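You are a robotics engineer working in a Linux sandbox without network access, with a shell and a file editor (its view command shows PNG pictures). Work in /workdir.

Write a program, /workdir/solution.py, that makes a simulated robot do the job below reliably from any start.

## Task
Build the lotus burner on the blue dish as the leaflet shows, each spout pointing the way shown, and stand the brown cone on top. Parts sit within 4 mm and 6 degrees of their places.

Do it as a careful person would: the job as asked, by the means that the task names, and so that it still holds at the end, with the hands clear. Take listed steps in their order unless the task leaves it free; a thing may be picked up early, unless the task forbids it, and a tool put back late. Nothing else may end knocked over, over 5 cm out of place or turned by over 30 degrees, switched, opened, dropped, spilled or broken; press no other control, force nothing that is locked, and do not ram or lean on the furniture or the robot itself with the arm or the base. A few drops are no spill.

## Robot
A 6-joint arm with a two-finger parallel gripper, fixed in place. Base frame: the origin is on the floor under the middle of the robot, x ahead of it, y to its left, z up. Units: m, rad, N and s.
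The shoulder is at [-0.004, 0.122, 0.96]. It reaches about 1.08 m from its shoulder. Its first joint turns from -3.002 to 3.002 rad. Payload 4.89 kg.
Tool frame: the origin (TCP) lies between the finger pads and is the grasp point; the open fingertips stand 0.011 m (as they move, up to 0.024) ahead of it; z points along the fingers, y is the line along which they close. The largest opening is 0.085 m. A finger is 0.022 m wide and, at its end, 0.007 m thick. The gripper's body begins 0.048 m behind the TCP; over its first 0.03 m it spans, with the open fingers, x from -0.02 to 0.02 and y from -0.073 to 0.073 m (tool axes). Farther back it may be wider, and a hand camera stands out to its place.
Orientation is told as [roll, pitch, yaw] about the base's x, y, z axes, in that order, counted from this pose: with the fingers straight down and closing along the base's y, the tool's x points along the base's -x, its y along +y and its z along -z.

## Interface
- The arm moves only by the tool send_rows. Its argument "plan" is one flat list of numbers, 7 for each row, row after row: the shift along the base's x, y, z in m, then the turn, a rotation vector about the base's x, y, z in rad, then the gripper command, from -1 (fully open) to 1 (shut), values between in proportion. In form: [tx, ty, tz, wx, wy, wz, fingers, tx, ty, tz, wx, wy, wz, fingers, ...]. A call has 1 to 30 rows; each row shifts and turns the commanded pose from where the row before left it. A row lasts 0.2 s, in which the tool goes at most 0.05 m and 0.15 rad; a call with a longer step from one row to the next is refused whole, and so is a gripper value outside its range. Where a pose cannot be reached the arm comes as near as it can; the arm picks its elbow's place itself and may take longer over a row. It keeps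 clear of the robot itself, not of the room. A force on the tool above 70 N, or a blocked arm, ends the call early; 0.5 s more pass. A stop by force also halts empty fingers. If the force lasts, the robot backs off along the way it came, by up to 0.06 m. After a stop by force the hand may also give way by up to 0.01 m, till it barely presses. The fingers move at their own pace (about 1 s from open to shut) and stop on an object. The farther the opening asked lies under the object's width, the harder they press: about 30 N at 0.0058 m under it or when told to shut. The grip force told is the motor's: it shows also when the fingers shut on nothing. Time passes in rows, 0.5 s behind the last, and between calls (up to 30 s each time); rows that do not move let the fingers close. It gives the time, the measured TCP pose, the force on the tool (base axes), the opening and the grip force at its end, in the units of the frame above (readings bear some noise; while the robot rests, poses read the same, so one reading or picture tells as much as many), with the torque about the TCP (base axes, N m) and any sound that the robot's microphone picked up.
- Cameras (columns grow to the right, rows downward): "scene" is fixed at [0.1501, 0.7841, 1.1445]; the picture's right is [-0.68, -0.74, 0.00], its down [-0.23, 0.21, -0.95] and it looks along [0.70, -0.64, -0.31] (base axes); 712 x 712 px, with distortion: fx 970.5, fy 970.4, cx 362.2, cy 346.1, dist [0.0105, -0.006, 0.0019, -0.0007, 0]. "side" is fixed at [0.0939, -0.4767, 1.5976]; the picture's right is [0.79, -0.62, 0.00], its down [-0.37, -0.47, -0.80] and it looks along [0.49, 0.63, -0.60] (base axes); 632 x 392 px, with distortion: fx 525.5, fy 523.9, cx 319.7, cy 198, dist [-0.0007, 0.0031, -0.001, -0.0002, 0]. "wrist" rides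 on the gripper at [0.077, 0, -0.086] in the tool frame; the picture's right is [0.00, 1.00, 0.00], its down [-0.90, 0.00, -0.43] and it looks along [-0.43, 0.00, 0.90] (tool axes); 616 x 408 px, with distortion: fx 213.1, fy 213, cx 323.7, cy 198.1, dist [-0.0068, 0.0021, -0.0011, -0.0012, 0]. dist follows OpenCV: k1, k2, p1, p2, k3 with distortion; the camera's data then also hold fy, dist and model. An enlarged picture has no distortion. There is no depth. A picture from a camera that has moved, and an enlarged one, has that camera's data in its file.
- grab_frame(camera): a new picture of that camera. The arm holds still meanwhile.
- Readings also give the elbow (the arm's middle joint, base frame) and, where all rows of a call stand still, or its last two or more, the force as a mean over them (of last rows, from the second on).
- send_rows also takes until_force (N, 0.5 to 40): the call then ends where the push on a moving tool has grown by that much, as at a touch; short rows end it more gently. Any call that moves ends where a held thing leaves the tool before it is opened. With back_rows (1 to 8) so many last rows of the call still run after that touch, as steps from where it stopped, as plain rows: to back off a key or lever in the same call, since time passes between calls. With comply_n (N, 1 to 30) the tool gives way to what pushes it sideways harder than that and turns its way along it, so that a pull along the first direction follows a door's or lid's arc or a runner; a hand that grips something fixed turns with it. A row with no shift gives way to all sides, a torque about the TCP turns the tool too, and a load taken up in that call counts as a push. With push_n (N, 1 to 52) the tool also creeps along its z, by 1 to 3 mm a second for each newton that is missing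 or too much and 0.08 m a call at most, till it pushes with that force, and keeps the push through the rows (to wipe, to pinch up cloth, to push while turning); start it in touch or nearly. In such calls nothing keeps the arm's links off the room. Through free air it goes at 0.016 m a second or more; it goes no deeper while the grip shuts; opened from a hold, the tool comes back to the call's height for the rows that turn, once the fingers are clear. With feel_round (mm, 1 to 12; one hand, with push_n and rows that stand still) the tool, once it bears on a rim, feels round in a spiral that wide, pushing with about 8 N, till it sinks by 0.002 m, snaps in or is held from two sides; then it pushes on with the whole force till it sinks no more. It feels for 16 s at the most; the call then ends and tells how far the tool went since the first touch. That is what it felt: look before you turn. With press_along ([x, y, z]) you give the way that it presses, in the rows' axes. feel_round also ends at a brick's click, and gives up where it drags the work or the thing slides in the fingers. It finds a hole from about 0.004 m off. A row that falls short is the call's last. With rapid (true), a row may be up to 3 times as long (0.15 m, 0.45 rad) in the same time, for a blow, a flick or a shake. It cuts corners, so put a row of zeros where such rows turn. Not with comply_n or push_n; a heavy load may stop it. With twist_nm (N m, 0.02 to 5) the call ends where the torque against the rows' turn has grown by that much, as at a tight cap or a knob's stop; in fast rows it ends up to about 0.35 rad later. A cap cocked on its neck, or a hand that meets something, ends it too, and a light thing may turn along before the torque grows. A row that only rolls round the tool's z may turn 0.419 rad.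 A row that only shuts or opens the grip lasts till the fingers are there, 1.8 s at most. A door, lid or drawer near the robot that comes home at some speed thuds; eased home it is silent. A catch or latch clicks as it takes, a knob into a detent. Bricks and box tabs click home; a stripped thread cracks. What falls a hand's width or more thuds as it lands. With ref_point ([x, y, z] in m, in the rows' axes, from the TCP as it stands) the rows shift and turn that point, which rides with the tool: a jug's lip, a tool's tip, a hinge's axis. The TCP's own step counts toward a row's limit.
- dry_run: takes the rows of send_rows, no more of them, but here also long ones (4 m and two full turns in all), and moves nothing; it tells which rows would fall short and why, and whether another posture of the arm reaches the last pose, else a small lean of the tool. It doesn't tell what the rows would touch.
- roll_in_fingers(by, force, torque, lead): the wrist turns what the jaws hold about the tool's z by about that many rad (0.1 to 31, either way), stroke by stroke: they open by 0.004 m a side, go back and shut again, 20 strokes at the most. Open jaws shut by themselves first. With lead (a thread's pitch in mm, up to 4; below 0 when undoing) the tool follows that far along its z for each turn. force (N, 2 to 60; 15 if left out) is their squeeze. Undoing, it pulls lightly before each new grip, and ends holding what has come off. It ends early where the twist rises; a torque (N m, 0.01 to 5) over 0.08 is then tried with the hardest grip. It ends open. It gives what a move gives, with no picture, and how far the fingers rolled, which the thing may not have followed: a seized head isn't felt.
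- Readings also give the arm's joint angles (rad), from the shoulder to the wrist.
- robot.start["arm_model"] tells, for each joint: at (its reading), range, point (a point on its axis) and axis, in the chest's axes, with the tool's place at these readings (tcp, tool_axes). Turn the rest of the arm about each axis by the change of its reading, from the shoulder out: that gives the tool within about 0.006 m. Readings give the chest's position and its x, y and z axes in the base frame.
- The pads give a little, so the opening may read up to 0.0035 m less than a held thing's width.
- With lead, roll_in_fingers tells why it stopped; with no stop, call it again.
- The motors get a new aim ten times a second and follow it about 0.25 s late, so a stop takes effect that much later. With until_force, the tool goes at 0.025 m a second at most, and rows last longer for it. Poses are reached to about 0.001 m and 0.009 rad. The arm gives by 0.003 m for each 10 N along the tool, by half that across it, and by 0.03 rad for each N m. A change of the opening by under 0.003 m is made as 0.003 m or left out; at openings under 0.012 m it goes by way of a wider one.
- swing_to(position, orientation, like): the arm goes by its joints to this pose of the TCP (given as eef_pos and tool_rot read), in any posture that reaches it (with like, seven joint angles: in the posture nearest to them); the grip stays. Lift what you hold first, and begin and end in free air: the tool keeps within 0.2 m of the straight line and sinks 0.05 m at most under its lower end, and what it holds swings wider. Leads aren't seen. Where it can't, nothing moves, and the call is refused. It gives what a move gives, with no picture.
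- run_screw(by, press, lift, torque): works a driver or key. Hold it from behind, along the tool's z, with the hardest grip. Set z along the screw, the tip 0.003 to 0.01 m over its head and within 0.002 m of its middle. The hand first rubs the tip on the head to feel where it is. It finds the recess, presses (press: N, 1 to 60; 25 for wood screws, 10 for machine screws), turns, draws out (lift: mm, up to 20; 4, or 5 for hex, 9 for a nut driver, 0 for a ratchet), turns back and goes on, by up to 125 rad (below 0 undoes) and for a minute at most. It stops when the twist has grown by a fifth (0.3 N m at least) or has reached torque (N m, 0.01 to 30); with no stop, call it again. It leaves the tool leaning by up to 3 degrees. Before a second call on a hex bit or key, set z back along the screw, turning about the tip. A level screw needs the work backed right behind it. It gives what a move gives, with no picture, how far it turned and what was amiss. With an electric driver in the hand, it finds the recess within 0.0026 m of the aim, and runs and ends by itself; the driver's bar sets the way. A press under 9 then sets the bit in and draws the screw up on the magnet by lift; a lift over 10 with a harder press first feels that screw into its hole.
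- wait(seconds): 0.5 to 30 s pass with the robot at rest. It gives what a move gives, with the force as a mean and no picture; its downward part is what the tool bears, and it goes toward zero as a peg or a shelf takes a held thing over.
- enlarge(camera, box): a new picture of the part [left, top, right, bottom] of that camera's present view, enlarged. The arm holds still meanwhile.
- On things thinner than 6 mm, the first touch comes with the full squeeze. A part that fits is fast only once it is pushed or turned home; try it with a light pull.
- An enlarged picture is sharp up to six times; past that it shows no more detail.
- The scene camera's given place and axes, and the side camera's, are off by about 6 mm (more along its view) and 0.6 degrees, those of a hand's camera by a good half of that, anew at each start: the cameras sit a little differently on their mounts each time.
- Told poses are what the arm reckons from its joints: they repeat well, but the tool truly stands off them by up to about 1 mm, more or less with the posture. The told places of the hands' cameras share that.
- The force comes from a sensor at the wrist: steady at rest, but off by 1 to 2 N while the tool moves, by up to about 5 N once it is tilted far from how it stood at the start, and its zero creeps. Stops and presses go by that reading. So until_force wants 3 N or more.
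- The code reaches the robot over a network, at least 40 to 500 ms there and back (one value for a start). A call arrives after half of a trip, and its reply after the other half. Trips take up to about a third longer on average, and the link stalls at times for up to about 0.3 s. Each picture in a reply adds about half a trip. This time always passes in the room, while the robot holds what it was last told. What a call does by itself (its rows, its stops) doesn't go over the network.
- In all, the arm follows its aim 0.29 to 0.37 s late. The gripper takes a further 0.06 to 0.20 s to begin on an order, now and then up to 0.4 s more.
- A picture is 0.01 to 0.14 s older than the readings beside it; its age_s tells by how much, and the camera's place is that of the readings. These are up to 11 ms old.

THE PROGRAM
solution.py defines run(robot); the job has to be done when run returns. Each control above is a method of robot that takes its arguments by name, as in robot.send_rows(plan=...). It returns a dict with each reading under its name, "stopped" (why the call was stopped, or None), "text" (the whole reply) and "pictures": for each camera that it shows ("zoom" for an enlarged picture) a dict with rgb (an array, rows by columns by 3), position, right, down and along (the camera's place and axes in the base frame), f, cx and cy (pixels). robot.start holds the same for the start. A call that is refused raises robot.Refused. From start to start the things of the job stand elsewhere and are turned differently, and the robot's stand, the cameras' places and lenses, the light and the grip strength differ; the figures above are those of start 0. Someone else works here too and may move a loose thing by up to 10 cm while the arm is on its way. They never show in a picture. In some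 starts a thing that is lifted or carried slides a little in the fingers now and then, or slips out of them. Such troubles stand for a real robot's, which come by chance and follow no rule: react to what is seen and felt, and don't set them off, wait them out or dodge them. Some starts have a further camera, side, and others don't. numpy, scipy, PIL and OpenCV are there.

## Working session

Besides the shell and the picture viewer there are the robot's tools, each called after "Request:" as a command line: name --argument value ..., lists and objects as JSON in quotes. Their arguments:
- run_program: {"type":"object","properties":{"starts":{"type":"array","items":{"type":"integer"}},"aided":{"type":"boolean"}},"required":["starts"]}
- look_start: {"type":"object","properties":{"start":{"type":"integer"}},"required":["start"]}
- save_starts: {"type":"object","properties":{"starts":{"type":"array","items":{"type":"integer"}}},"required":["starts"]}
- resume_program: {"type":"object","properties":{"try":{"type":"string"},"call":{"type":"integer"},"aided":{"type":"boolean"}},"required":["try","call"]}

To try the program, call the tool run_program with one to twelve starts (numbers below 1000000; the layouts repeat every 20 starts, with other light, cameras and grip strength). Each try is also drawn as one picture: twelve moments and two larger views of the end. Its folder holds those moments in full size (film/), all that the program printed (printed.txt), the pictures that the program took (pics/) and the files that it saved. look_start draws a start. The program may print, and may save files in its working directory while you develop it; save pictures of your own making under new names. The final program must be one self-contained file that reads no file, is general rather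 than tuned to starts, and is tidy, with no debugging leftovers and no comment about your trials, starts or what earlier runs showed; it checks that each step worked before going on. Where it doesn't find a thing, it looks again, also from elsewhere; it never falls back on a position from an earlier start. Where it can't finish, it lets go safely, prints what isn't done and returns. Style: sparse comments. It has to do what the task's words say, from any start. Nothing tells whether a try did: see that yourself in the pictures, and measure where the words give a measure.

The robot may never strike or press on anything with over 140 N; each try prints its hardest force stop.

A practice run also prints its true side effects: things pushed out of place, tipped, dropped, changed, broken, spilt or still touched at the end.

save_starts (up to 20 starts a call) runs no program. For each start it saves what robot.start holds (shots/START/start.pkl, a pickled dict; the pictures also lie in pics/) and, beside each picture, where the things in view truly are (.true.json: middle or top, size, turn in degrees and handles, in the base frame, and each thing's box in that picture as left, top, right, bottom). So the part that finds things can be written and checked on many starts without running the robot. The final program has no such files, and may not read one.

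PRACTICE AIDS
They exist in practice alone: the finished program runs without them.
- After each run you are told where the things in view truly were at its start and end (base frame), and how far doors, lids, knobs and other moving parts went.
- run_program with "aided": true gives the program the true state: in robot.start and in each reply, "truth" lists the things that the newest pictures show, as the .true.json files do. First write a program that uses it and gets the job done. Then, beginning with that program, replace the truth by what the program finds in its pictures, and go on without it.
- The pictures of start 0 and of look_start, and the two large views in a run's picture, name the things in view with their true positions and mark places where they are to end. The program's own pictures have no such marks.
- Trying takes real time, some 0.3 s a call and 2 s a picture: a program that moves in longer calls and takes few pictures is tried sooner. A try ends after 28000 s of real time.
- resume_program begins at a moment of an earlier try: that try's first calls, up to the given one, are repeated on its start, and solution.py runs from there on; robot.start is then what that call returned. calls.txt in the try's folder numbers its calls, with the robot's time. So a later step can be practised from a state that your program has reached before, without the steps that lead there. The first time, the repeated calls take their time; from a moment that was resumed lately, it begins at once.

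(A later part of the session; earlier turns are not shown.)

View /workdir/tmp/g0.png

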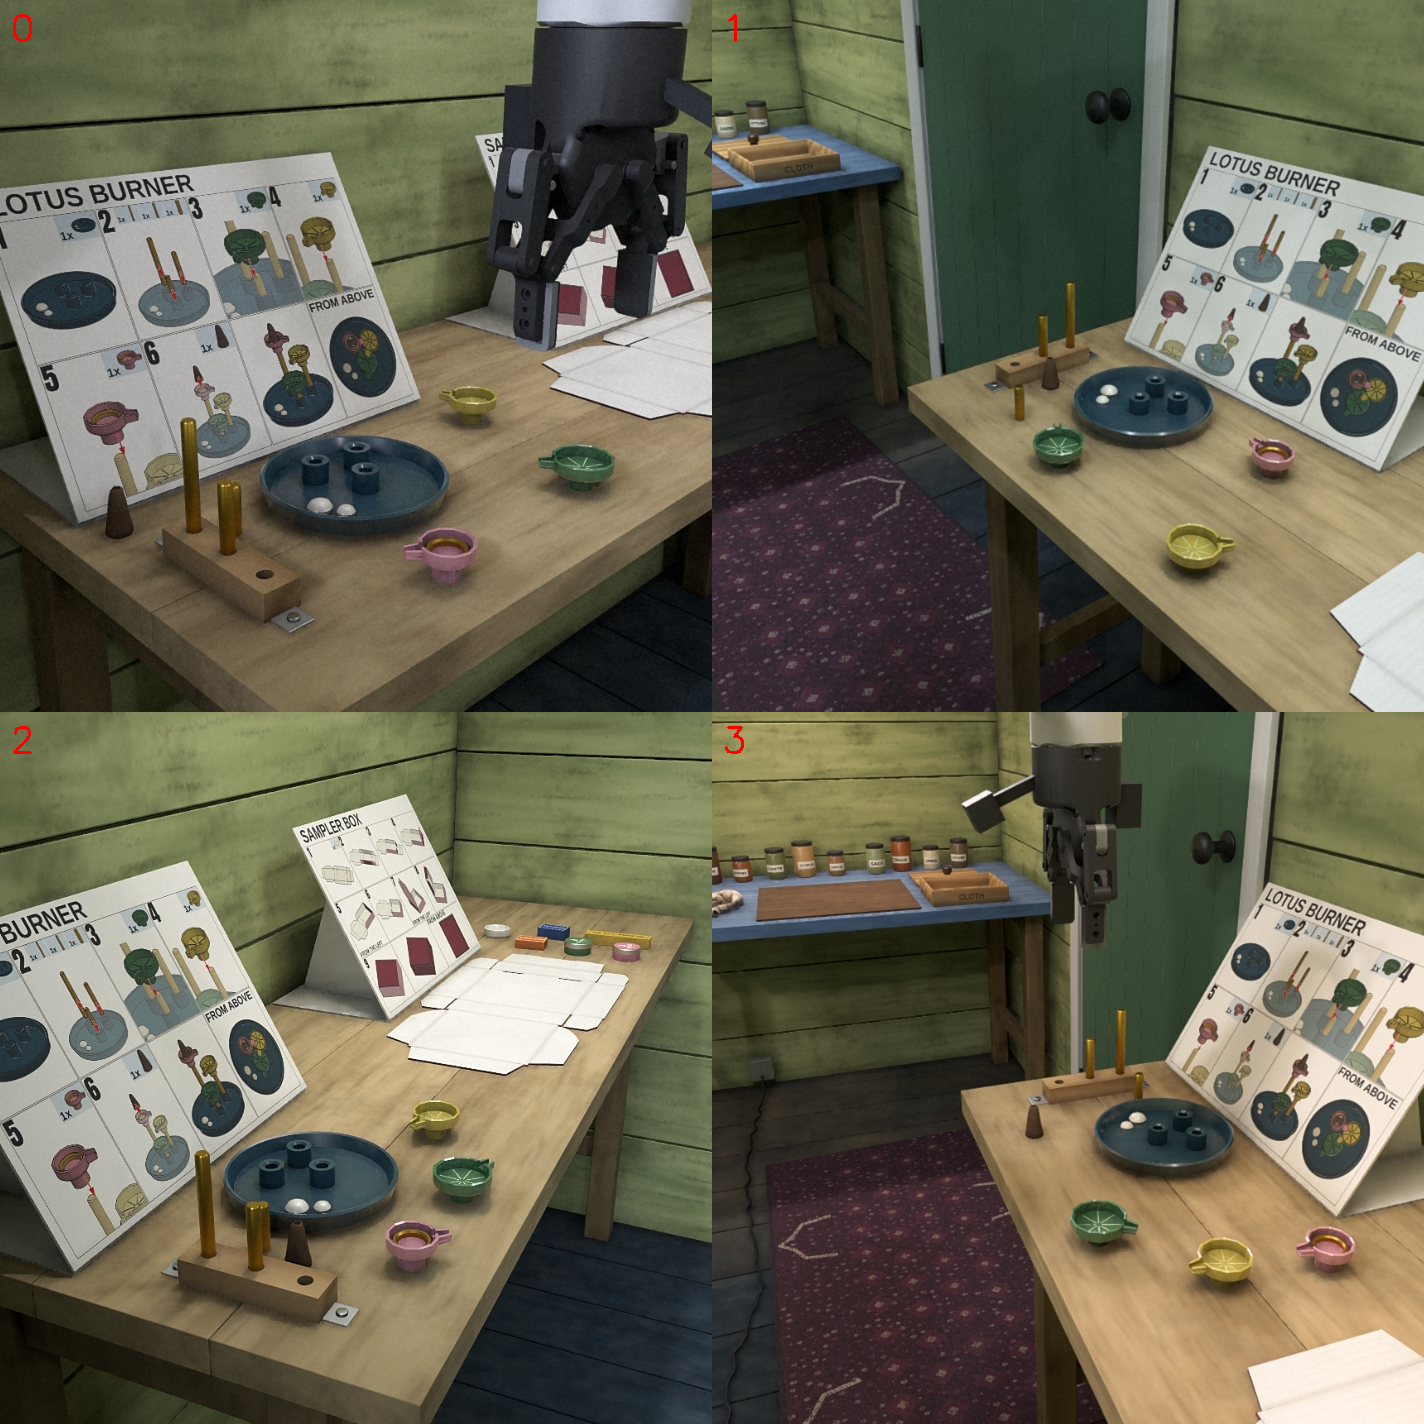

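View /workdir/tmp/g1.png

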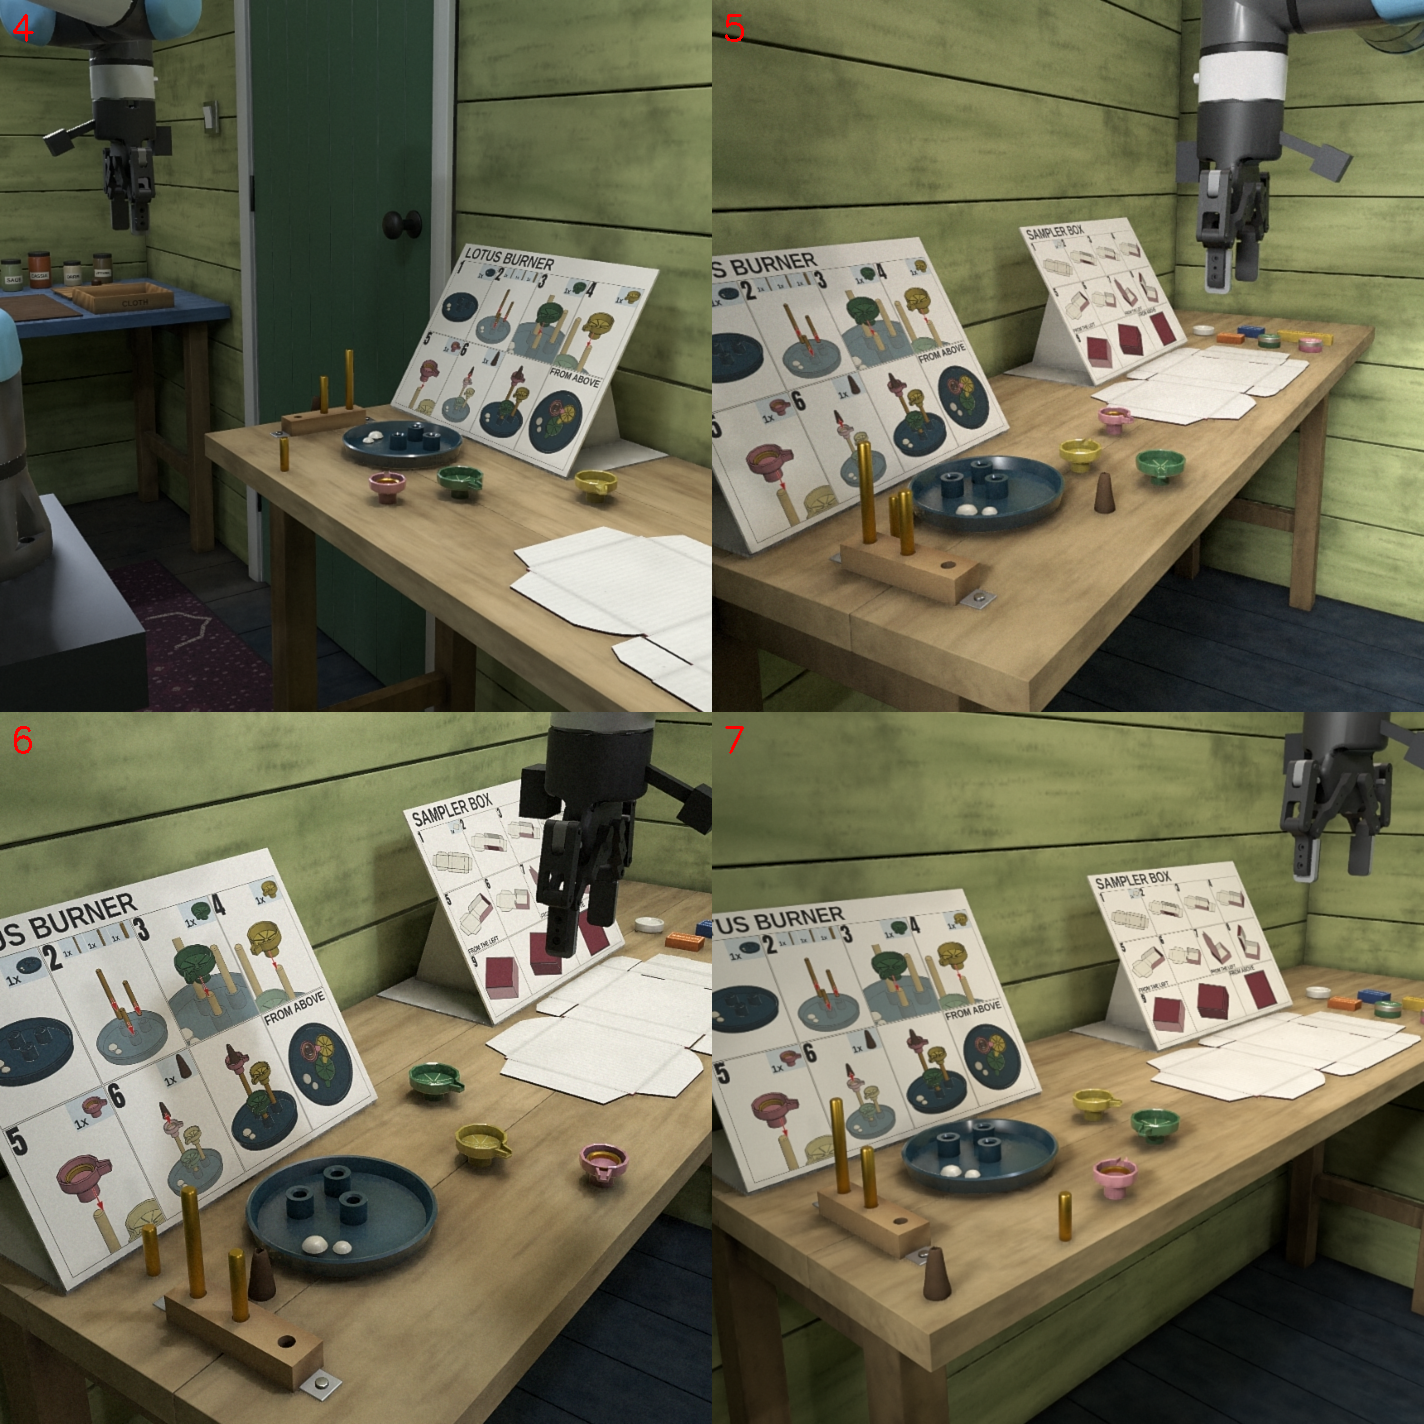

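View /workdir/tmp/g2.png

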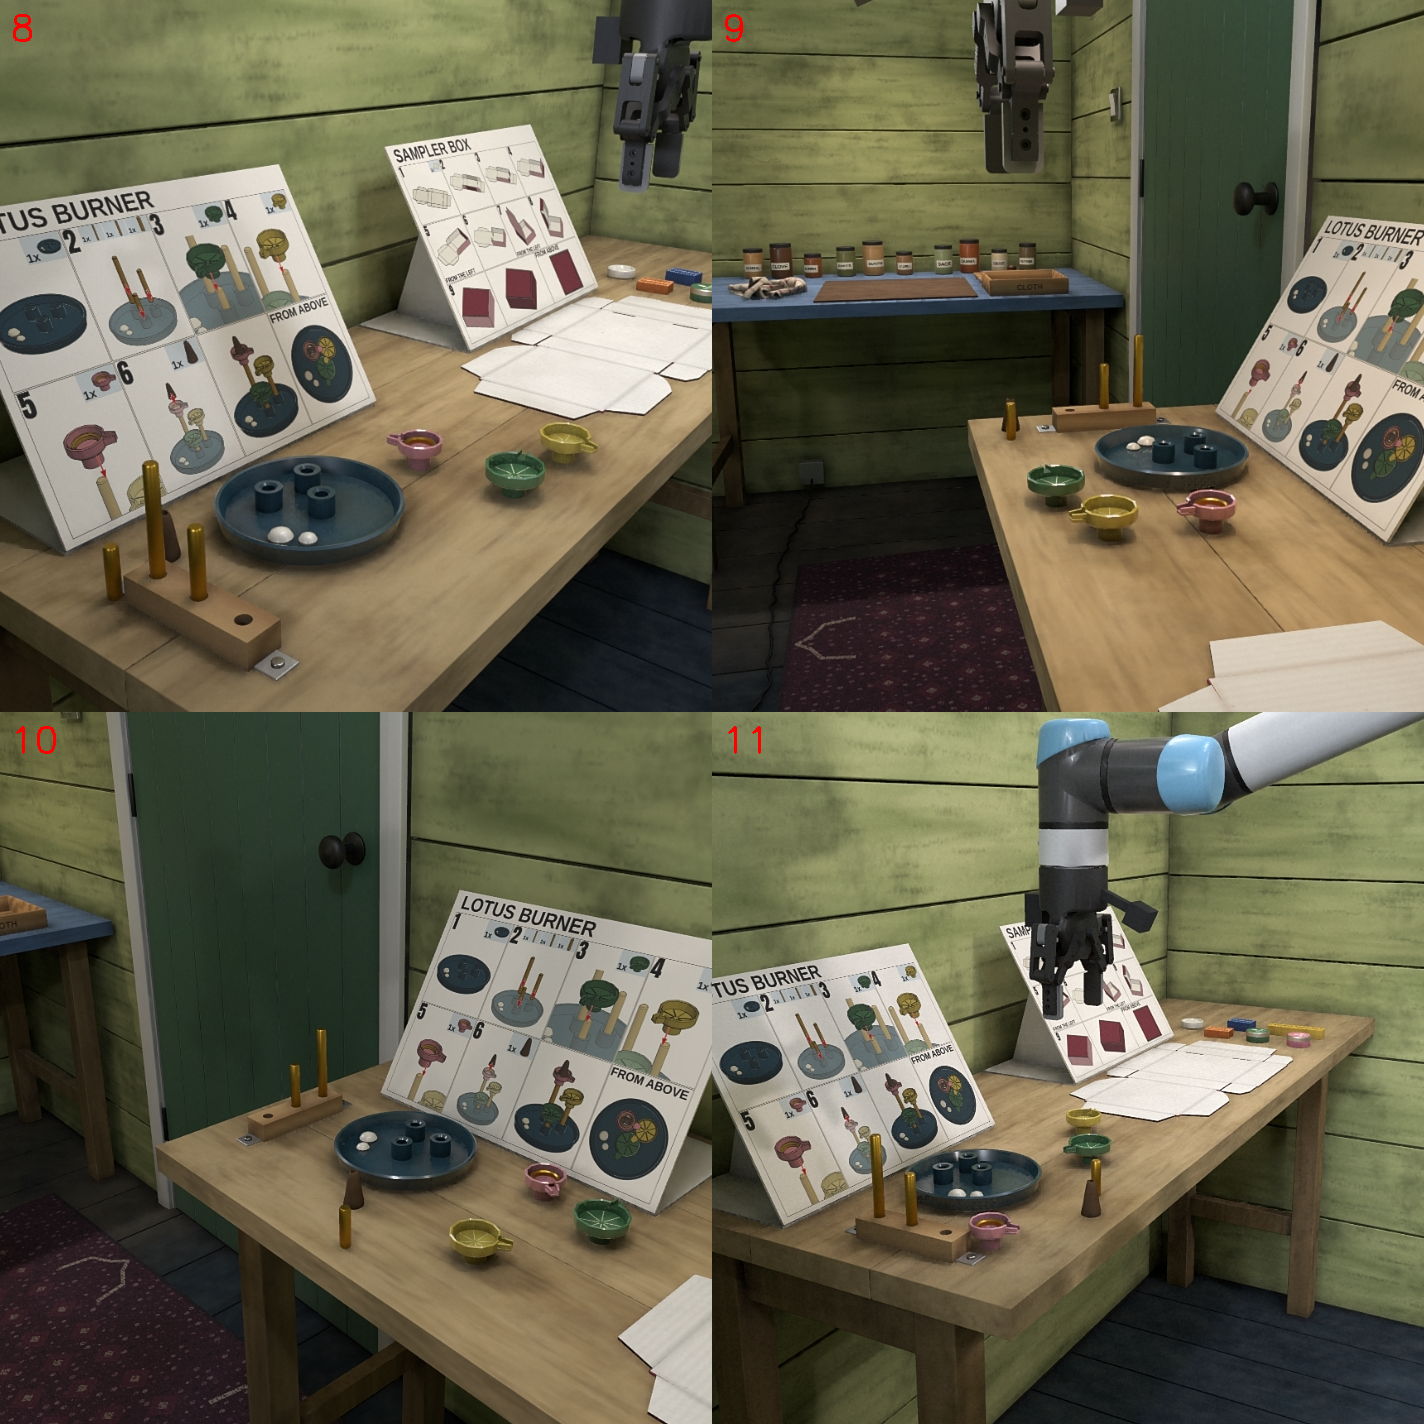

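View /workdir/tmp/g3.png

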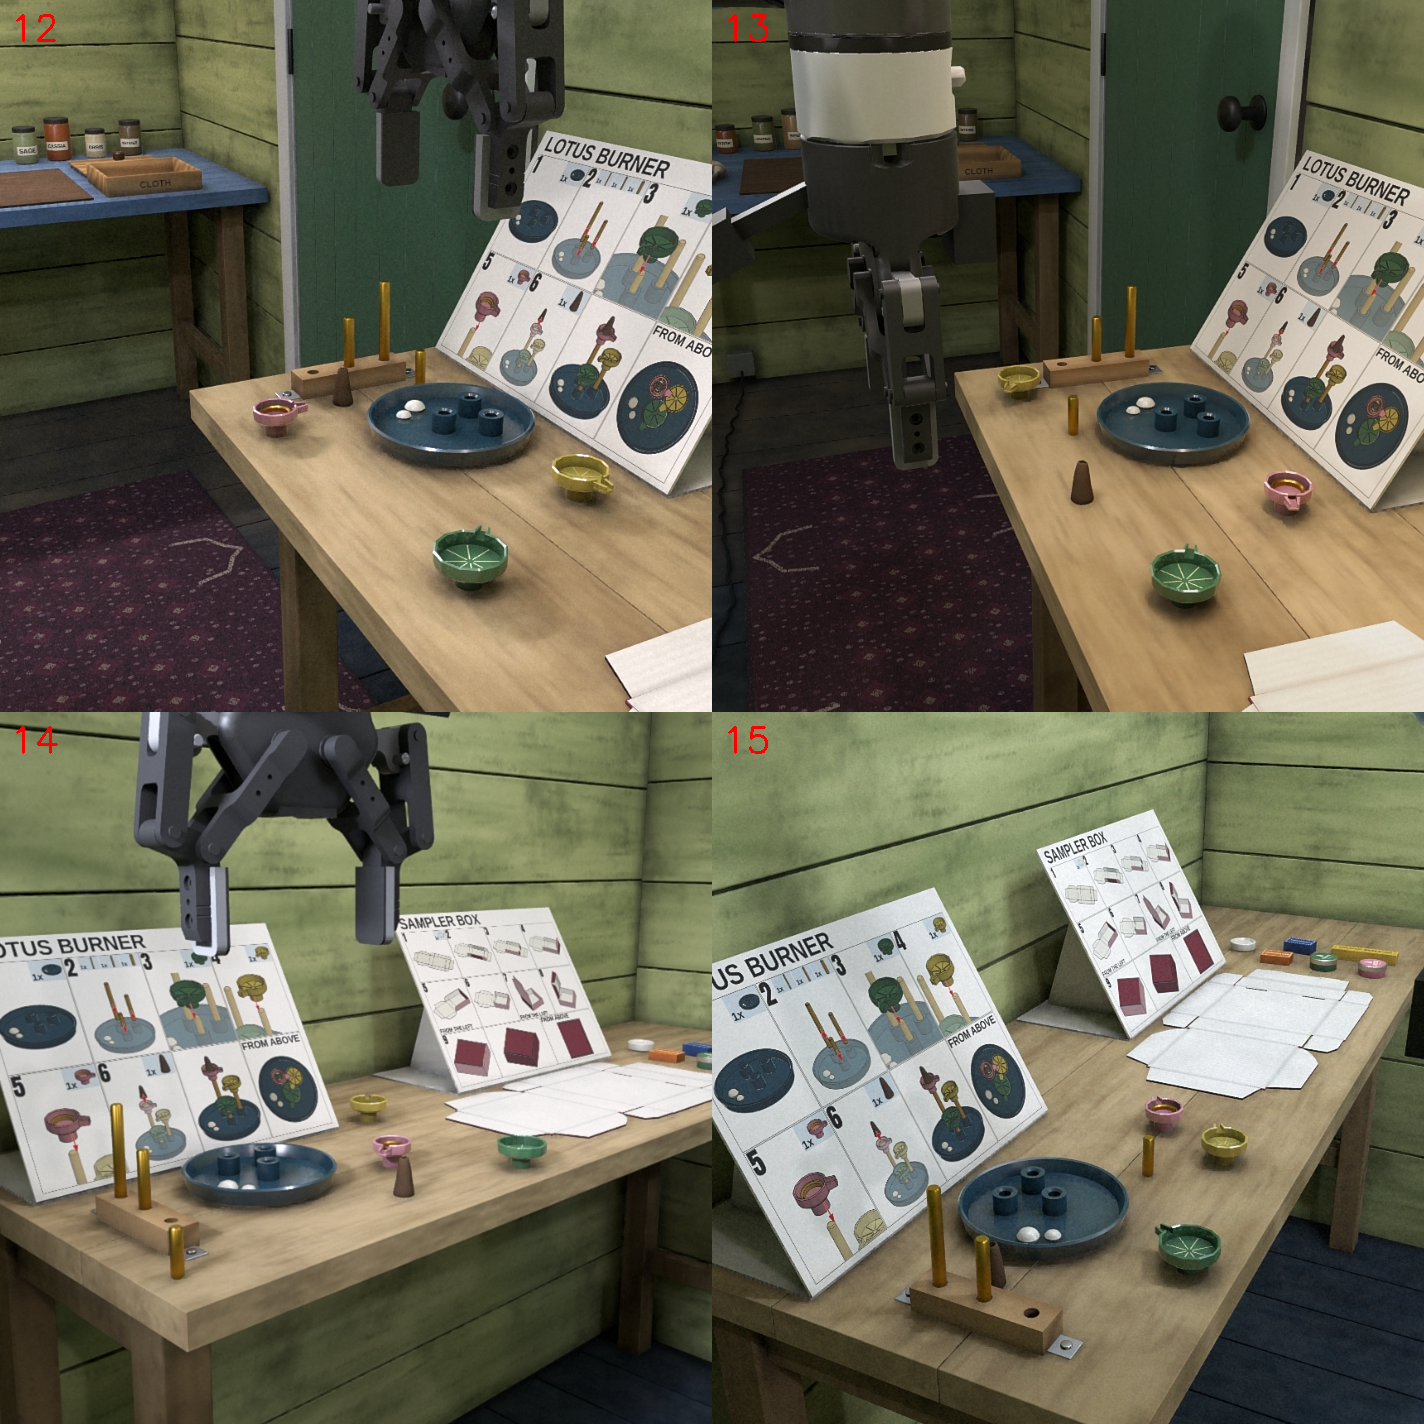

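View /workdir/tmp/g4.png

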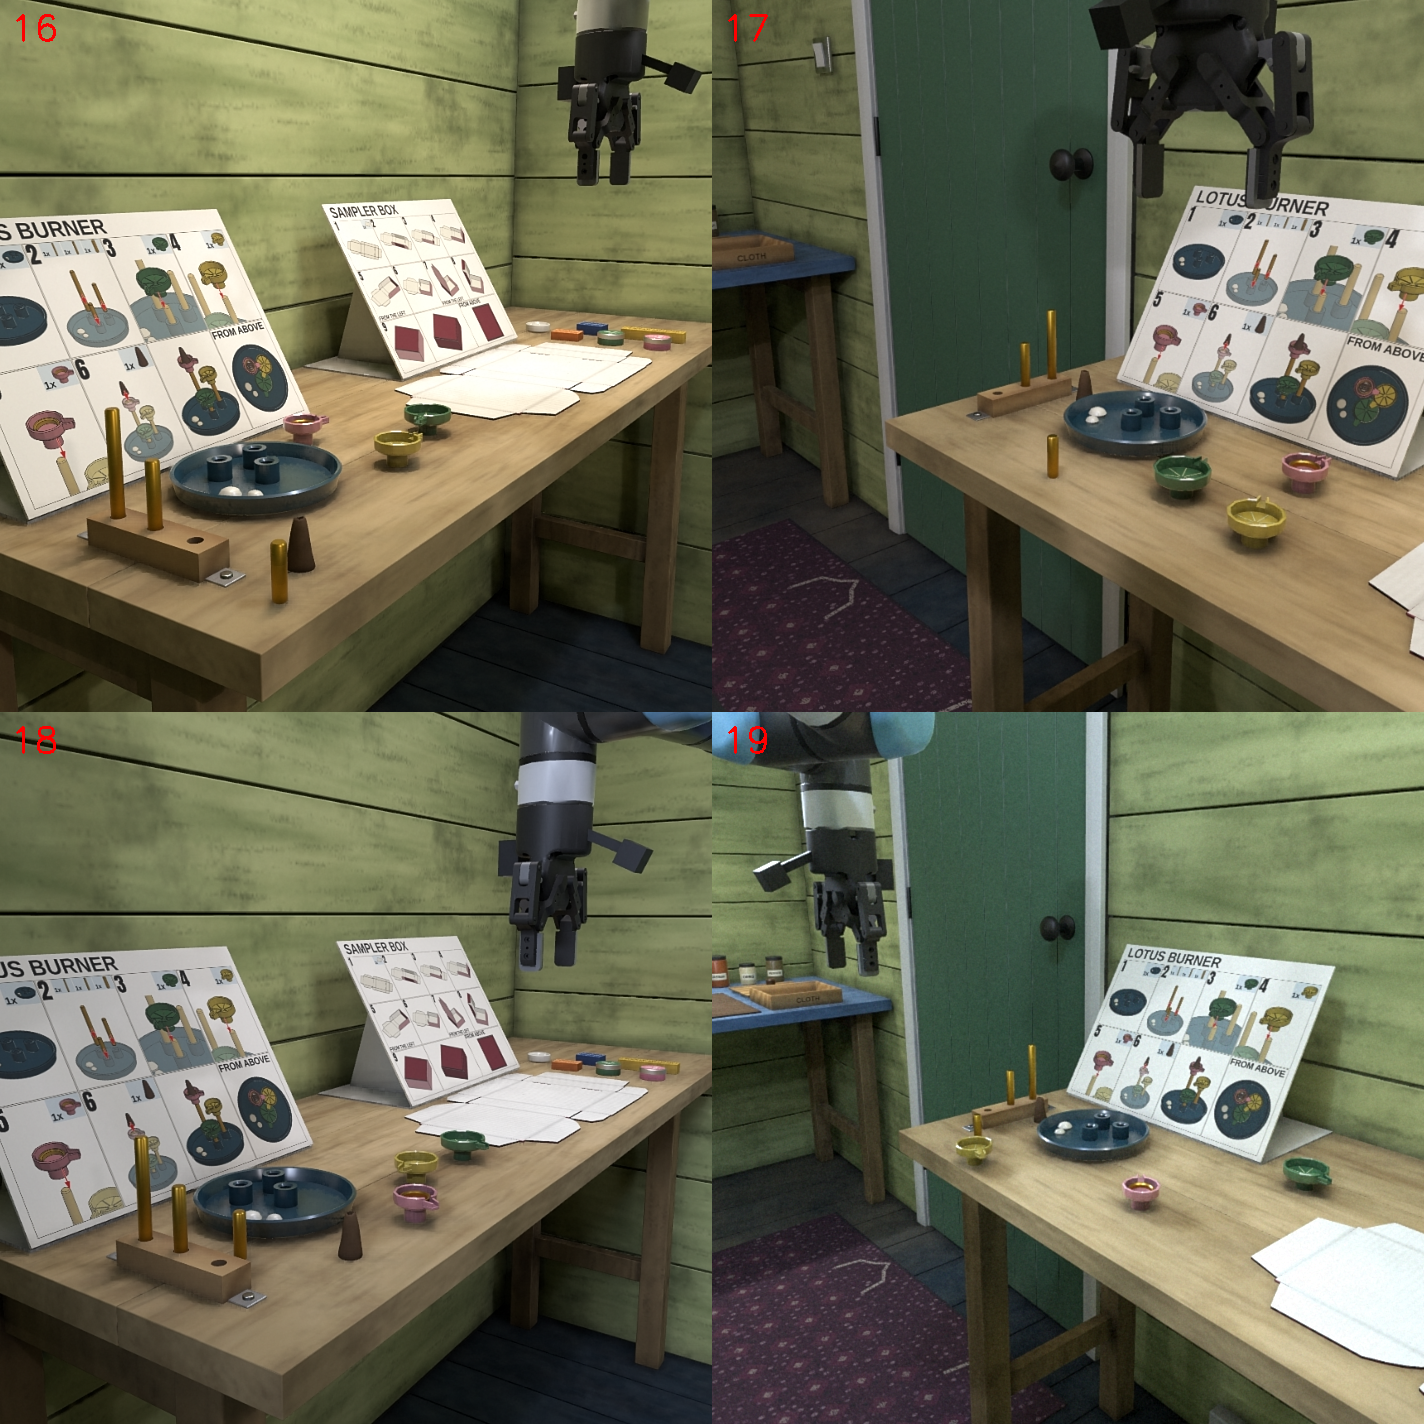

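```bash
cd /workdir; cat > solution.py <<'EOF'
import numpy as np, cv2, pickle
from scipy.spatial.transform import Rotation as Rot
R0=np.diag([-1.,1,-1])
def toolR(r): return Rot.from_euler('xyz',r).as_matrix()@R0
class A:
    def __init__(s,robot): s.r=robot; s.last=robot.start; s.g=-1; s.n=0; s.log=[]
    def move(s,p,rpy,g=None):
        if g is not None: s.g=g
        p0=np.array(s.last['eef_pos']); 
        w=(Rot.from_euler('xyz',rpy)*Rot.from_euler('xyz',s.last['tool_rot']).inv()).as_rotvec()
        d=np.array(p)-p0
        n=int(max(np.ceil(np.linalg.norm(d)/0.04),np.ceil(np.linalg.norm(w)/0.14),1))
        rows=[[*(d/n),*(w/n),s.g]]*n
        while rows:
            s.last=s.r.send_rows(plan=[float(x) for r in rows[:30] for x in r]); rows=rows[30:]
        print('move',p,rpy,'->',s.last['text'].replace('\n',' | '), list(s.last['pictures']))
    def pic(s,name,cam,box=None):
        o=s.r.grab_frame(camera=cam) if box is None else s.r.enlarge(camera=cam,box=box)
        k=list(o['pictures'])
        p=o['pictures'][k[0]]
        print(name,k,p['rgb'].shape,{a:b for a,b in p.items() if a!='rgb'}, o['text'])
        cv2.imwrite(name+'.png',p['rgb'][:,:,::-1])
        s.log.append((name,p,s.last['eef_pos'],s.last['tool_rot']))
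def run(robot):
    a=A(robot)
    print(robot.start.get('truth'))
    a.move([0.72,0.256,1.0],[0,0,0])
    a.pic('w0','wrist')
    a.move([0.70,0.256,0.93],[0,-0.6,0])
    a.pic('w1','wrist')
    a.pic('w1a','wrist',[150,60,330,240])
    a.pic('w1b','wrist',[320,60,500,240])
    a.move([0.66,0.15,0.88],[0,-0.4,0])
    a.pic('w2','wrist')
    a.pic('w2a','wrist',[270,130,390,250])
    a.move([0.72,0.256,0.92],[0,0.0,0])
    a.move([0.74,0.256,0.86],[0,0.0,0])
    a.pic('w3','wrist')
    a.pic('w3a','wrist',[220,60,420,260])
    a.move([0.62,0.093,0.86],[0,0.0,0])
    a.move([0.62,0.093,0.81],[0,0.0,0])
    a.pic('w4','wrist')
    a.pic('w4a','wrist',[240,100,400,260])
    a.move([0.60,0.299,0.81],[0,0.0,0])
    a.pic('w5','wrist')
    a.pic('w5a','wrist',[240,100,400,260])
    a.move([0.50,0.299,1.0],[0,0.0,0])
    a.pic('s0','scene',[290,280,410,410])
    a.pic('s1','scene',[240,310,360,440])
    a.pic('s2','scene',[390,490,510,610])
    a.pic('s3','scene',[520,410,640,530])
    a.pic('s4','scene',[250,400,460,560])
    a.pic('s5','scene',[80,400,320,640])
    pickle.dump(a.log,open('log.pkl','wb'))
EOF
```

```text
(no output)
```

Request:
run_program --starts '[0]' --aided true

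```text
start 0: the program ran to its end; ended at 24 s after 27 calls; force stops 0; side effects: none; picture: runs/002_start0/film.png
truly, at the start (base frame, m): short brass stem middle [0.741, 0.377, 0.763], turned -13.0 degrees; green leaf bowl middle [0.603, 0.093, 0.755], turned 48.0 degrees; medium brass stem middle [0.688, 0.421, 0.781], turned 91.0 degrees; yellow leaf bowl middle [0.776, 0.047, 0.755], turned 23.0 degrees; long brass stem middle [0.733, 0.422, 0.799], turned 91.0 degrees; pink leaf bowl middle [0.581, 0.299, 0.755], turned 59.0 degrees; brown smoke-fall cone middle [0.808, 0.447, 0.761], turned 93.0 degrees; blue pond dish middle [0.726, 0.256, 0.754], turned -89.0 degrees
truly, at the end (base frame, m): short brass stem middle [0.741, 0.377, 0.763], turned -13.0 degrees; green leaf bowl middle [0.603, 0.093, 0.755], turned 48.0 degrees; medium brass stem middle [0.688, 0.421, 0.781], turned 91.0 degrees; yellow leaf bowl middle [0.776, 0.047, 0.755], turned 23.0 degrees; long brass stem middle [0.733, 0.422, 0.799], turned 91.0 degrees; pink leaf bowl middle [0.581, 0.299, 0.755], turned 59.0 degrees; brown smoke-fall cone middle [0.808, 0.447, 0.761], turned 93.0 degrees; blue pond dish middle [0.726, 0.256, 0.754], turned -89.0 degrees
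truly, parts that move: sampler box lid flap turns from 90 (shut) to 0 (open) degrees: 0 at the start, 0 to 0 on the way, 0 at the end; sampler box left lid wing turns from 90 (shut) to 0 (open) degrees: 0 at the start, 0 to 0 on the way, 0 at the end; sampler box lid turns from 90 (shut) to 0 (open) degrees: 0 at the start, 0 to 0 on the way, 0 at the end; sampler box right lid wing turns from 90 (shut) to 0 (open) degrees: 0 at the start, 0 to 0 on the way, 0 at the end; sampler box back wall turns from 90 (shut) to 0 (open) degrees: -0 at the start, -0 to -0 on the way, -0 at the end
 'along': array([ 4.316e-01, -8.000e-04, -9.020e-01]), 'f': 545.4, 'cx': 317.1, 'cy': 251.5, 'age_s': 0.047} 2.56 times; it has an f, cx and cy of its own
move [0.5, 0.299, 1.0] [0, 0.0, 0] -> time_s: 21.6 | eef_pos: [0.4998, 0.298, 1.0013] | tool_rot: [0.007, -0.003, 0.0] | contact_force: [0.6, 0.4, 0.1] | torque: [-0.05, 0.12, -0.02] | width: 0.0853 | gripper_force: 0.0 | joint angles: [0.339, 0.108, 0.0, 1.827, 1.943, 1.566, 0.339] | elbow: [0.101, 0.0219, 1.3829] | joints allow a turn about the tool's z of: [2.618, -3.316] | chest position: [0.0001, -0.0001, 0.9599] | chest axes: [[1.0, 0.0, -0.0001], [0.0, 1.0, 0.0], [0.0001, 0.0, 1.0]] []
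s0 ['zoom'] (712, 712, 3) {'position': array([0.1501, 0.7841, 1.1445]), 'right': array([-0.6773, -0.7357,  0.    ]), 'down': array([-0.2252,  0.2074, -0.952 ]), 'along': array([ 0.7004, -0.6448, -0.3062]), 'f': 5316.0, 'cx': 422.8, 'cy': 362.0, 'age_s': 0.028} 5.48 times; it has an f, cx and cy of its own
s1 ['zoom'] (712, 712, 3) {'position': array([0.1501, 0.7841, 1.1445]), 'right': array([-0.6773, -0.7357,  0.    ]), 'down': array([-0.2252,  0.2074, -0.952 ]), 'along': array([ 0.7004, -0.6448, -0.3062]), 'f': 5316.0, 'cx': 696.7, 'cy': 197.9, 'age_s': 0.036} 5.48 times; it has an f, cx and cy of its own
s2 ['zoom'] (712, 712, 3) {'position': array([0.1501, 0.7841, 1.1445]), 'right': array([-0.6773, -0.7357,  0.    ]), 'down': array([-0.2252,  0.2074, -0.952 ]), 'along': array([ 0.7004, -0.6448, -0.3062]), 'f': 5763.6, 'cx': -165.2, 'cy': -852.9, 'age_s': 0.031} 5.94 times; it has an f, cx and cy of its own
s3 ['zoom'] (712, 712, 3) {'position': array([0.1501, 0.7841, 1.1445]), 'right': array([-0.6773, -0.7357,  0.    ]), 'down': array([-0.2252,  0.2074, -0.952 ]), 'along': array([ 0.7004, -0.6448, -0.3062]), 'f': 5759.7, 'cx': -936.0, 'cy': -378.0, 'age_s': 0.018} 5.93 times; it has an f, cx and cy of its own
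s4 ['zoom'] (712, 712, 3) {'position': array([0.1501, 0.7841, 1.1445]), 'right': array([-0.6773, -0.7357,  0.    ]), 'down': array([-0.2252,  0.2074, -0.952 ]), 'along': array([ 0.7004, -0.6448, -0.3062]), 'f': 3291.9, 'cx': 380.2, 'cy': -97.6, 'age_s': 0.046} 3.39 times; it has an f, cx and cy of its own
s5 ['zoom'] (712, 712, 3) {'position': array([0.1501, 0.7841, 1.1445]), 'right': array([-0.6773, -0.7357,  0.    ]), 'down': array([-0.2252,  0.2074, -0.952 ]), 'along': array([ 0.7004, -0.6448, -0.3062]), 'f': 2882.8, 'cx': 836.7, 'cy': -159.3, 'age_s': 0.044} 2.97 times; it has an f, cx and cy of its own
```

```bash
cd /workdir; ls runs/002_start0 runs/002_start0/*/; cat runs/002_start0/printed.txt | cut -c1-600 | head -24; cat runs/002_start0/calls.txt | head -30
```

```text
runs/002_start0:
calls.txt
film
film.png
log.pkl
pics
printed.txt
s0.png
s1.png
s2.png
s3.png
s4.png
s5.png
solution.py
w0.png
w1.png
w1a.png
w1b.png
w2.png
w2a.png
w3.png
w3a.png
w4.png
w4a.png
w5.png
w5a.png

runs/002_start0/film/:
00_0s.png
01_0s.png
02_5s.png
03_5s.png
04_12s.png
05_12s.png
06_19s.png
07_19s.png
08_24s.png
09_24s.png
10_24s.png
11_24s.png

runs/002_start0/pics/:
000_scene.json
000_scene.png
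000_side.json
000_side.png
000_wrist.json
000_wrist.png
002_wrist.json
002_wrist.png
004_wrist.json
004_wrist.png
005_zoom.json
005_zoom.png
007_zoom.json
007_zoom.png
009_wrist.json
009_wrist.png
010_zoom.json
010_zoom.png
014_wrist.json
014_wrist.png
015_zoom.json
015_zoom.png
018_wrist.json
018_wrist.png
019_zoom.json
019_zoom.png
022_wrist.json
022_wrist.png
023_zoom.json
023_zoom.png
025_zoom.json
025_zoom.png
026_zoom.json
026_zoom.png
027_zoom.json
027_zoom.png
028_zoom.json
028_zoom.png
029_zoom.json
029_zoom.png
031_zoom.json
031_zoom.png
[{'name': 'short brass stem', 'centre': [0.741, 0.377, 0.763], 'size': [0.012, 0.012, 0.046], 'yaw': -13.0, 'tilt': 0, 'foot_top_z': [0.74, 0.786]}, {'name': 'green leaf bowl', 'centre': [0.603, 0.093, 0.755], 'size': [0.069, 0.057, 0.03], 'yaw': 48.0, 'tilt': 0, 'foot_top_z': [0.74, 0.77]}, {'name': 'medium brass stem', 'centre': [0.688, 0.421, 0.781], 'size': [0.012, 0.012, 0.082], 'yaw': 91.0, 'tilt': 0, 'foot_top_z': [0.74, 0.822]}, {'name': 'yellow leaf bowl', 'centre': [0.776, 0.047, 0.755], 'size': [0.063, 0.051, 0.03], 'yaw': 23.0, 'tilt': 0, 'foot_top_z': [0.74, 0.77]}, {'name': 'long
move [0.72, 0.256, 1.0] [0, 0, 0] -> time_s: 2.4 | eef_pos: [0.7203, 0.2557, 1.0002] | tool_rot: [0.0, 0.002, -0.002] | contact_force: [0.3, 0.3, 0.4] | torque: [-0.06, 0.04, -0.01] | width: 0.0853 | gripper_force: 0.0 | joint angles: [0.178, 0.525, 0.0, 1.264, 1.787, 1.569, 0.18] | elbow: [0.269, 0.0451, 1.328] | joints allow a turn about the tool's z of: [2.793, -3.142] | chest position: [0.0001, -0.0001, 0.9599] | chest axes: [[1.0, -0.0001, 0.0], [0.0001, 1.0, 0.0], [0.0, 0.0, 1.0]] []
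w0 ['wrist'] (408, 616, 3) {'position': array([0.6427, 0.2559, 1.0876]), 'right': array([1.8e-03, 1.0e+00, 4.0e-04]), 'down': array([ 0.903 , -0.0018,  0.4297]), 'along': array([ 4.297e-01, -4.000e-04, -9.030e-01]), 'f': 213.1, 'cx': 323.7, 'cy': 198.1, 'fy': 213.0, 'dist': array([-0.0068,  0.0021, -0.0011, -0.0012,  0.    ]), 'model': 'radial', 'age_s': 0.041} taken
move [0.7, 0.256, 0.93] [0, -0.6, 0] -> time_s: 4.7 | eef_pos: [0.699, 0.257, 0.9309] | tool_rot: [0.006, -0.604, -0.005] | contact_force: [1.2, 1.1, -0.2] | torque: [-0.13, 0.13, -0.07] | width: 0.0853 | gripper_force: 0.2 | joint angles: [0.232, 0.438, 0.0, 1.894, 2.925, 1.7, 0.195] | elbow: [0.234, 0.048, 1.345] | joints allow a turn about the tool's z of: [2.793, -3.142] | chest position: [0.0001, -0.0, 0.9599] | chest axes: [[1.0, 0.0001, 0.0], [-0.0001, 1.0, -0.0001], [0.0, 0.0001, 1.0]] []
w1 ['wrist'] (408, 616, 3) {'position': array([0.586 , 0.2565, 0.9586]), 'right': array([0.0019, 1.    , 0.004 ]), 'down': array([ 0.4997, -0.0045,  0.8662]), 'along': array([ 8.662e-01,  3.000e-04, -4.998e-01]), 'f': 213.1, 'cx': 323.7, 'cy': 198.1, 'fy': 213.0, 'dist': array([-0.0068,  0.0021, -0.0011, -0.0012,  0.    ]), 'model': 'radial', 'age_s': 0.034} taken
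w1a ['zoom'] (411, 616, 3) {'position': array([0.5861, 0.2565, 0.9586]), 'right': array([0.0019, 1.    , 0.0039]), 'down': array([ 0.5002, -0.0044,  0.8659]), 'along': array([ 8.659e-01,  2.000e-04, -5.002e-01]), 'f': 484.9, 'cx': 498.6, 'cy': 314.5, 'age_s': 0.045} 2.28 times; it has an f, cx and cy of its own
w1b ['zoom'] (411, 616, 3) {'position': array([0.5861, 0.2565, 0.9587]), 'right': array([0.0019, 1.    , 0.0039]), 'down': array([ 0.5003, -0.0044,  0.8659]), 'along': array([ 8.659e-01,  3.000e-04, -5.003e-01]), 'f': 483.3, 'cx': 110.6, 'cy': 314.4, 'age_s': 0.023} 2.27 times; it has an f, cx and cy of its own
move [0.66, 0.15, 0.88] [0, -0.4, 0] -> time_s: 7.6 | eef_pos: [0.6605, 0.1494, 0.8794] | tool_rot: [-0.002, -0.402, 0.003] | contact_force: [1.1, 0.8, 0.1] | torque: [-0.12, 0.15, -0.03] | width: 0.0853 | gripper_force: 0.1 | joint angles: [0.031, 0.377, 0.0, 2.033, 2.812, 1.583, 0.024] | elbow: [0.2161, 0.0119, 1.355] | joints allow a turn about the tool's z of: [2.967, -2.967] | chest position: [0.0002, -0.0002, 0.9599] | chest axes: [[1.0, -0.0001, -0.0001], [0.0001, 1.0, 0.0], [0.0001, 0.0, 1.0]] []
w2 ['wrist'] (408, 616, 3) {'position': array([0.5551, 0.1492, 0.9298]), 'right': array([-0.0021,  1.    , -0.0033]), 'down': array([0.6641, 0.0039, 0.7476]), 'along': array([ 7.476e-01, -7.000e-04, -6.641e-01]), 'f': 213.1, 'cx': 323.7, 'cy': 198.1, 'fy': 213.0, 'dist': array([-0.0068,  0.0021, -0.0011, -0.0012,  0.    ]), 'model': 'radial', 'age_s': 0.048} taken
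w2a ['zoom'] (411, 616, 3) {'position': array([0.5551, 0.1494, 0.9298]), 'right': array([-0.0019,  1.    , -0.0037]), 'down': array([0.6642, 0.0041, 0.7475]), 'along': array([ 0.7475, -0.0011, -0.6642]), 'f': 727.7, 'cx': 286.0, 'cy': 232.7, 'age_s': 0.016} 3.41 times; it has an f, cx and cy of its own
move [0.72, 0.256, 0.92] [0, 0.0, 0] -> time_s: 10.3 | eef_pos: [0.72, 0.256, 0.9204] | tool_rot: [-0.005, 0.004, 0.0] | contact_force: [0.0, -0.3, 0.4] | torque: [0.07, 0.01, -0.01] | width: 0.0853 | gripper_force: 0.1 | joint angles: [0.182, 0.585, 0.0, 1.382, 1.963, 1.574, 0.18] | elbow: [0.2899, 0.049, 1.314] | joints allow a turn about the tool's z of: [2.793, -3.142] | chest position: [0.0001, -0.0001, 0.9599] | chest axes: [[1.0, 0.0001, 0.0], [-0.0001, 1.0, 0.0], [0.0, 0.0, 1.0]] []
move [0.74, 0.256, 0.86] [0, 0.0, 0] -> time_s: 11.6 | eef_pos: [0.7403, 0.2555, 0.8596] | tool_rot: [0.002, 0.0, 0.0] | contact_force: [0.4, 0.1, 0.3] | torque: [-0.04, 0.06, 0.01] | width: 0.0853 | gripper_force: 0.1 | joint angles: [0.173, 0.688, 0.0, 1.381, 2.068, 1.569, 0.173] | elbow: [0.324, 0.0528, 1.289] | joints allow a turn about the tool's z of: [2.793, -3.142] | chest position: [0.0001, -0.0001, 0.9599] | chest axes: [[1.0, 0.0, 0.0], [0.0, 1.0, 0.0], [0.0, 0.0, 1.0]] []
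w3 ['wrist'] (408, 616, 3) {'position': array([0.6628, 0.255 , 0.9469]), 'right': array([-7.0e-04,  1.0e+00,  2.9e-03]), 'down': array([ 9.026e-01, -6.000e-04,  4.305e-01]), 'along': array([ 0.4305,  0.0028, -0.9026]), 'f': 213.1, 'cx': 323.7, 'cy': 198.1, 'fy': 213.0, 'dist': array([-0.0068,  0.0021, -0.0011, -0.0012,  0.    ]), 'model': 'radial', 'age_s': 0.048} taken
w3a ['zoom'] (411, 616, 3) {'position': array([0.6627, 0.2552, 0.9468]), 'right': array([-8.0e-04,  1.0e+00,  2.7e-03]), 'down': array([ 9.025e-01, -4.000e-04,  4.308e-01]), 'along': array([ 0.4308,  0.0028, -0.9025]), 'f': 436.0, 'cx': 315.0, 'cy': 283.3, 'age_s': 0.036} 2.05 times; it has an f, cx and cy of its own
move [0.62, 0.093, 0.86] [0, 0.0, 0] -> time_s: 14.5 | eef_pos: [0.6199, 0.0931, 0.8611] | tool_rot: [0.005, -0.003, 0.0] | contact_force: [1.4, 0.1, 0.6] | torque: [-0.01, 0.23, -0.01] | width: 0.0853 | gripper_force: 0.1 | joint angles: [-0.075, 0.367, 0.0, 1.911, 2.279, 1.566, -0.077] | elbow: [0.2121, -0.0048, 1.357] | joints allow a turn about the tool's z of: [3.142, -2.967] | chest position: [-0.0, -0.0001, 0.9599] | chest axes: [[1.0, 0.0, 0.0001], [0.0, 1.0, 0.0], [-0.0001, 0.0, 1.0]] []
move [0.62, 0.093, 0.81] [0, 0.0, 0] -> time_s: 15.8 | eef_pos: [0.6203, 0.0933, 0.8096] | tool_rot: [-0.005, 0.006, 0.002] | contact_force: [0.1, -0.1, 0.3] | torque: [0.02, 0.03, -0.02] | width: 0.0853 | gripper_force: 0.1 | joint angles: [-0.072, 0.459, 0.0, 1.941, 2.396, 1.576, -0.072] | elbow: [0.248, -0.0061, 1.3409] | joints allow a turn about the tool's z of: [3.142, -2.967] | chest position: [0.0001, -0.0001, 0.9599] | chest axes: [[1.0, 0.0, 0.0], [0.0, 1.0, 0.0], [0.0, 0.0, 1.0]] []
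w4 ['wrist'] (408, 616, 3) {'position': array([0.543 , 0.0934, 0.8971]), 'right': array([-9.0e-04,  1.0e+00, -4.4e-03]), 'down': array([0.9046, 0.0027, 0.4264]), 'along': array([ 0.4265, -0.0036, -0.9045]), 'f': 213.1, 'cx': 323.7, 'cy': 198.1, 'fy': 213.0, 'dist': array([-0.0068,  0.0021, -0.0011, -0.0012,  0.    ]), 'model': 'radial', 'age_s': 0.042} taken
w4a ['zoom'] (411, 616, 3) {'position': array([0.5429, 0.0934, 0.8971]), 'right': array([-9.0e-04,  1.0e+00, -4.3e-03]), 'down': array([0.9045, 0.0027, 0.4264]), 'along': array([ 0.4265, -0.0035, -0.9045]), 'f': 545.4, 'cx': 317.1, 'cy': 251.5, 'age_s': 0.02} 2.56 times; it has an f, cx and cy of its own
move [0.6, 0.299, 0.81] [0, 0.0, 0] -> time_s: 18.7 | eef_pos: [0.5999, 0.2994, 0.8094] | tool_rot: [-0.004, -0.002, 0.0] | contact_force: [-0.1, -0.2, 0.6] | torque: [0.04, -0.01, 0.0] | width: 0.0853 | gripper_force: 0.0 | joint angles: [0.29, 0.545, 0.0, 1.792, 2.337, 1.576, 0.29] | elbow: [0.2691, 0.07, 1.3231] | joints allow a turn about the tool's z of: [2.618, -3.316] | chest position: [0.0001, -0.0001, 0.9599] | chest axes: [[1.0, 0.0001, 0.0], [-0.0001, 1.0, 0.0], [0.0, 0.0, 1.0]] []
w5 ['wrist'] (408, 616, 3) {'position': array([0.5221, 0.2989, 0.8968]), 'right': array([-0.    ,  1.    , -0.0014]), 'down': array([9.021e-01, 7.000e-04, 4.315e-01]), 'along': array([ 0.4315, -0.0012, -0.9021]), 'f': 213.1, 'cx': 323.7, 'cy': 198.1, 'fy': 213.0, 'dist': array([-0.0068,  0.0021, -0.0011, -0.0012,  0.    ]), 'model': 'radial', 'age_s': 0.026} taken
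w5a ['zoom'] (411, 616, 3) {'position': array([0.5221, 0.2986, 0.8968]), 'right': array([-0.e+00,  1.e+00, -9.e-04]), 'down': array([9.020e-01, 5.000e-04, 4.316e-01]), 'along': array([ 4.316e-01, -8.000e-04, -9.020e-01]), 'f': 545.4, 'cx': 317.1, 'cy': 251.5, 'age_s': 0.047} 2.56 times; it has an f, cx and cy of its own
move [0.5, 0.299, 1.0] [0, 0.0, 0] -> time_s: 21.6 | eef_pos: [0.4998, 0.298, 1.0013] | tool_rot: [0.007, -0.003, 0.0] | contact_force: [0.6, 0.4, 0.1] | torque: [-0.05, 0.12, -0.02] | width: 0.0853 | gripper_force: 0.0 | joint angles: [0.339, 0.108, 0.0, 1.827, 1.943, 1.566, 0.339] | elbow: [0.101, 0.0219, 1.3829] | joints allow a turn about the tool's z of: [2.618, -3.316] | chest position: [0.0001, -0.0001, 0.9599] | chest axes: [[1.0, 0.0, -0.0001], [0.0, 1.0, 0.0], [0.0001, 0.0, 1.0]] []
s0 ['zoom'] (712, 712, 3) {'position': array([0.1501, 0.7841, 1.1445]), 'right': array([-0.6773, -0.7357,  0.    ]), 'down': array([-0.2252,  0.2074, -0.952 ]), 'along': array([ 0.7004, -0.6448, -0.3062]), 'f': 5316.0, 'cx': 422.8, 'cy': 362.0, 'age_s': 0.028} 5.48 times; it has an f, cx and cy of its own
s1 ['zoom'] (712, 712, 3) {'position': array([0.1501, 0.7841, 1.1445]), 'right': array([-0.6773, -0.7357,  0.    ]), 'down': array([-0.2252,  0.2074, -0.952 ]), 'along': array([ 0.7004, -0.6448, -0.3062]), 'f': 5316.0, 'cx': 696.7, 'cy': 197.9, 'age_s': 0.036} 5.48 times; it has an f, cx and cy of its own
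1 2.4 s send_rows
2 2.7 s grab_frame
3 4.7 s send_rows
4 5.0 s grab_frame
5 5.4 s enlarge
6 5.8 s enlarge
7 7.6 s send_rows
8 7.9 s grab_frame
9 8.3 s enlarge
10 10.3 s send_rows
11 11.6 s send_rows
12 11.8 s grab_frame
13 12.2 s enlarge
14 14.5 s send_rows
15 15.8 s send_rows
16 16.1 s grab_frame
17 16.5 s enlarge
18 18.7 s send_rows
19 19.0 s grab_frame
20 19.4 s enlarge
21 21.6 s send_rows
22 21.9 s enlarge
23 22.4 s enlarge
24 22.8 s enlarge
25 23.2 s enlarge
26 23.7 s enlarge
27 24.1 s enlarge
```

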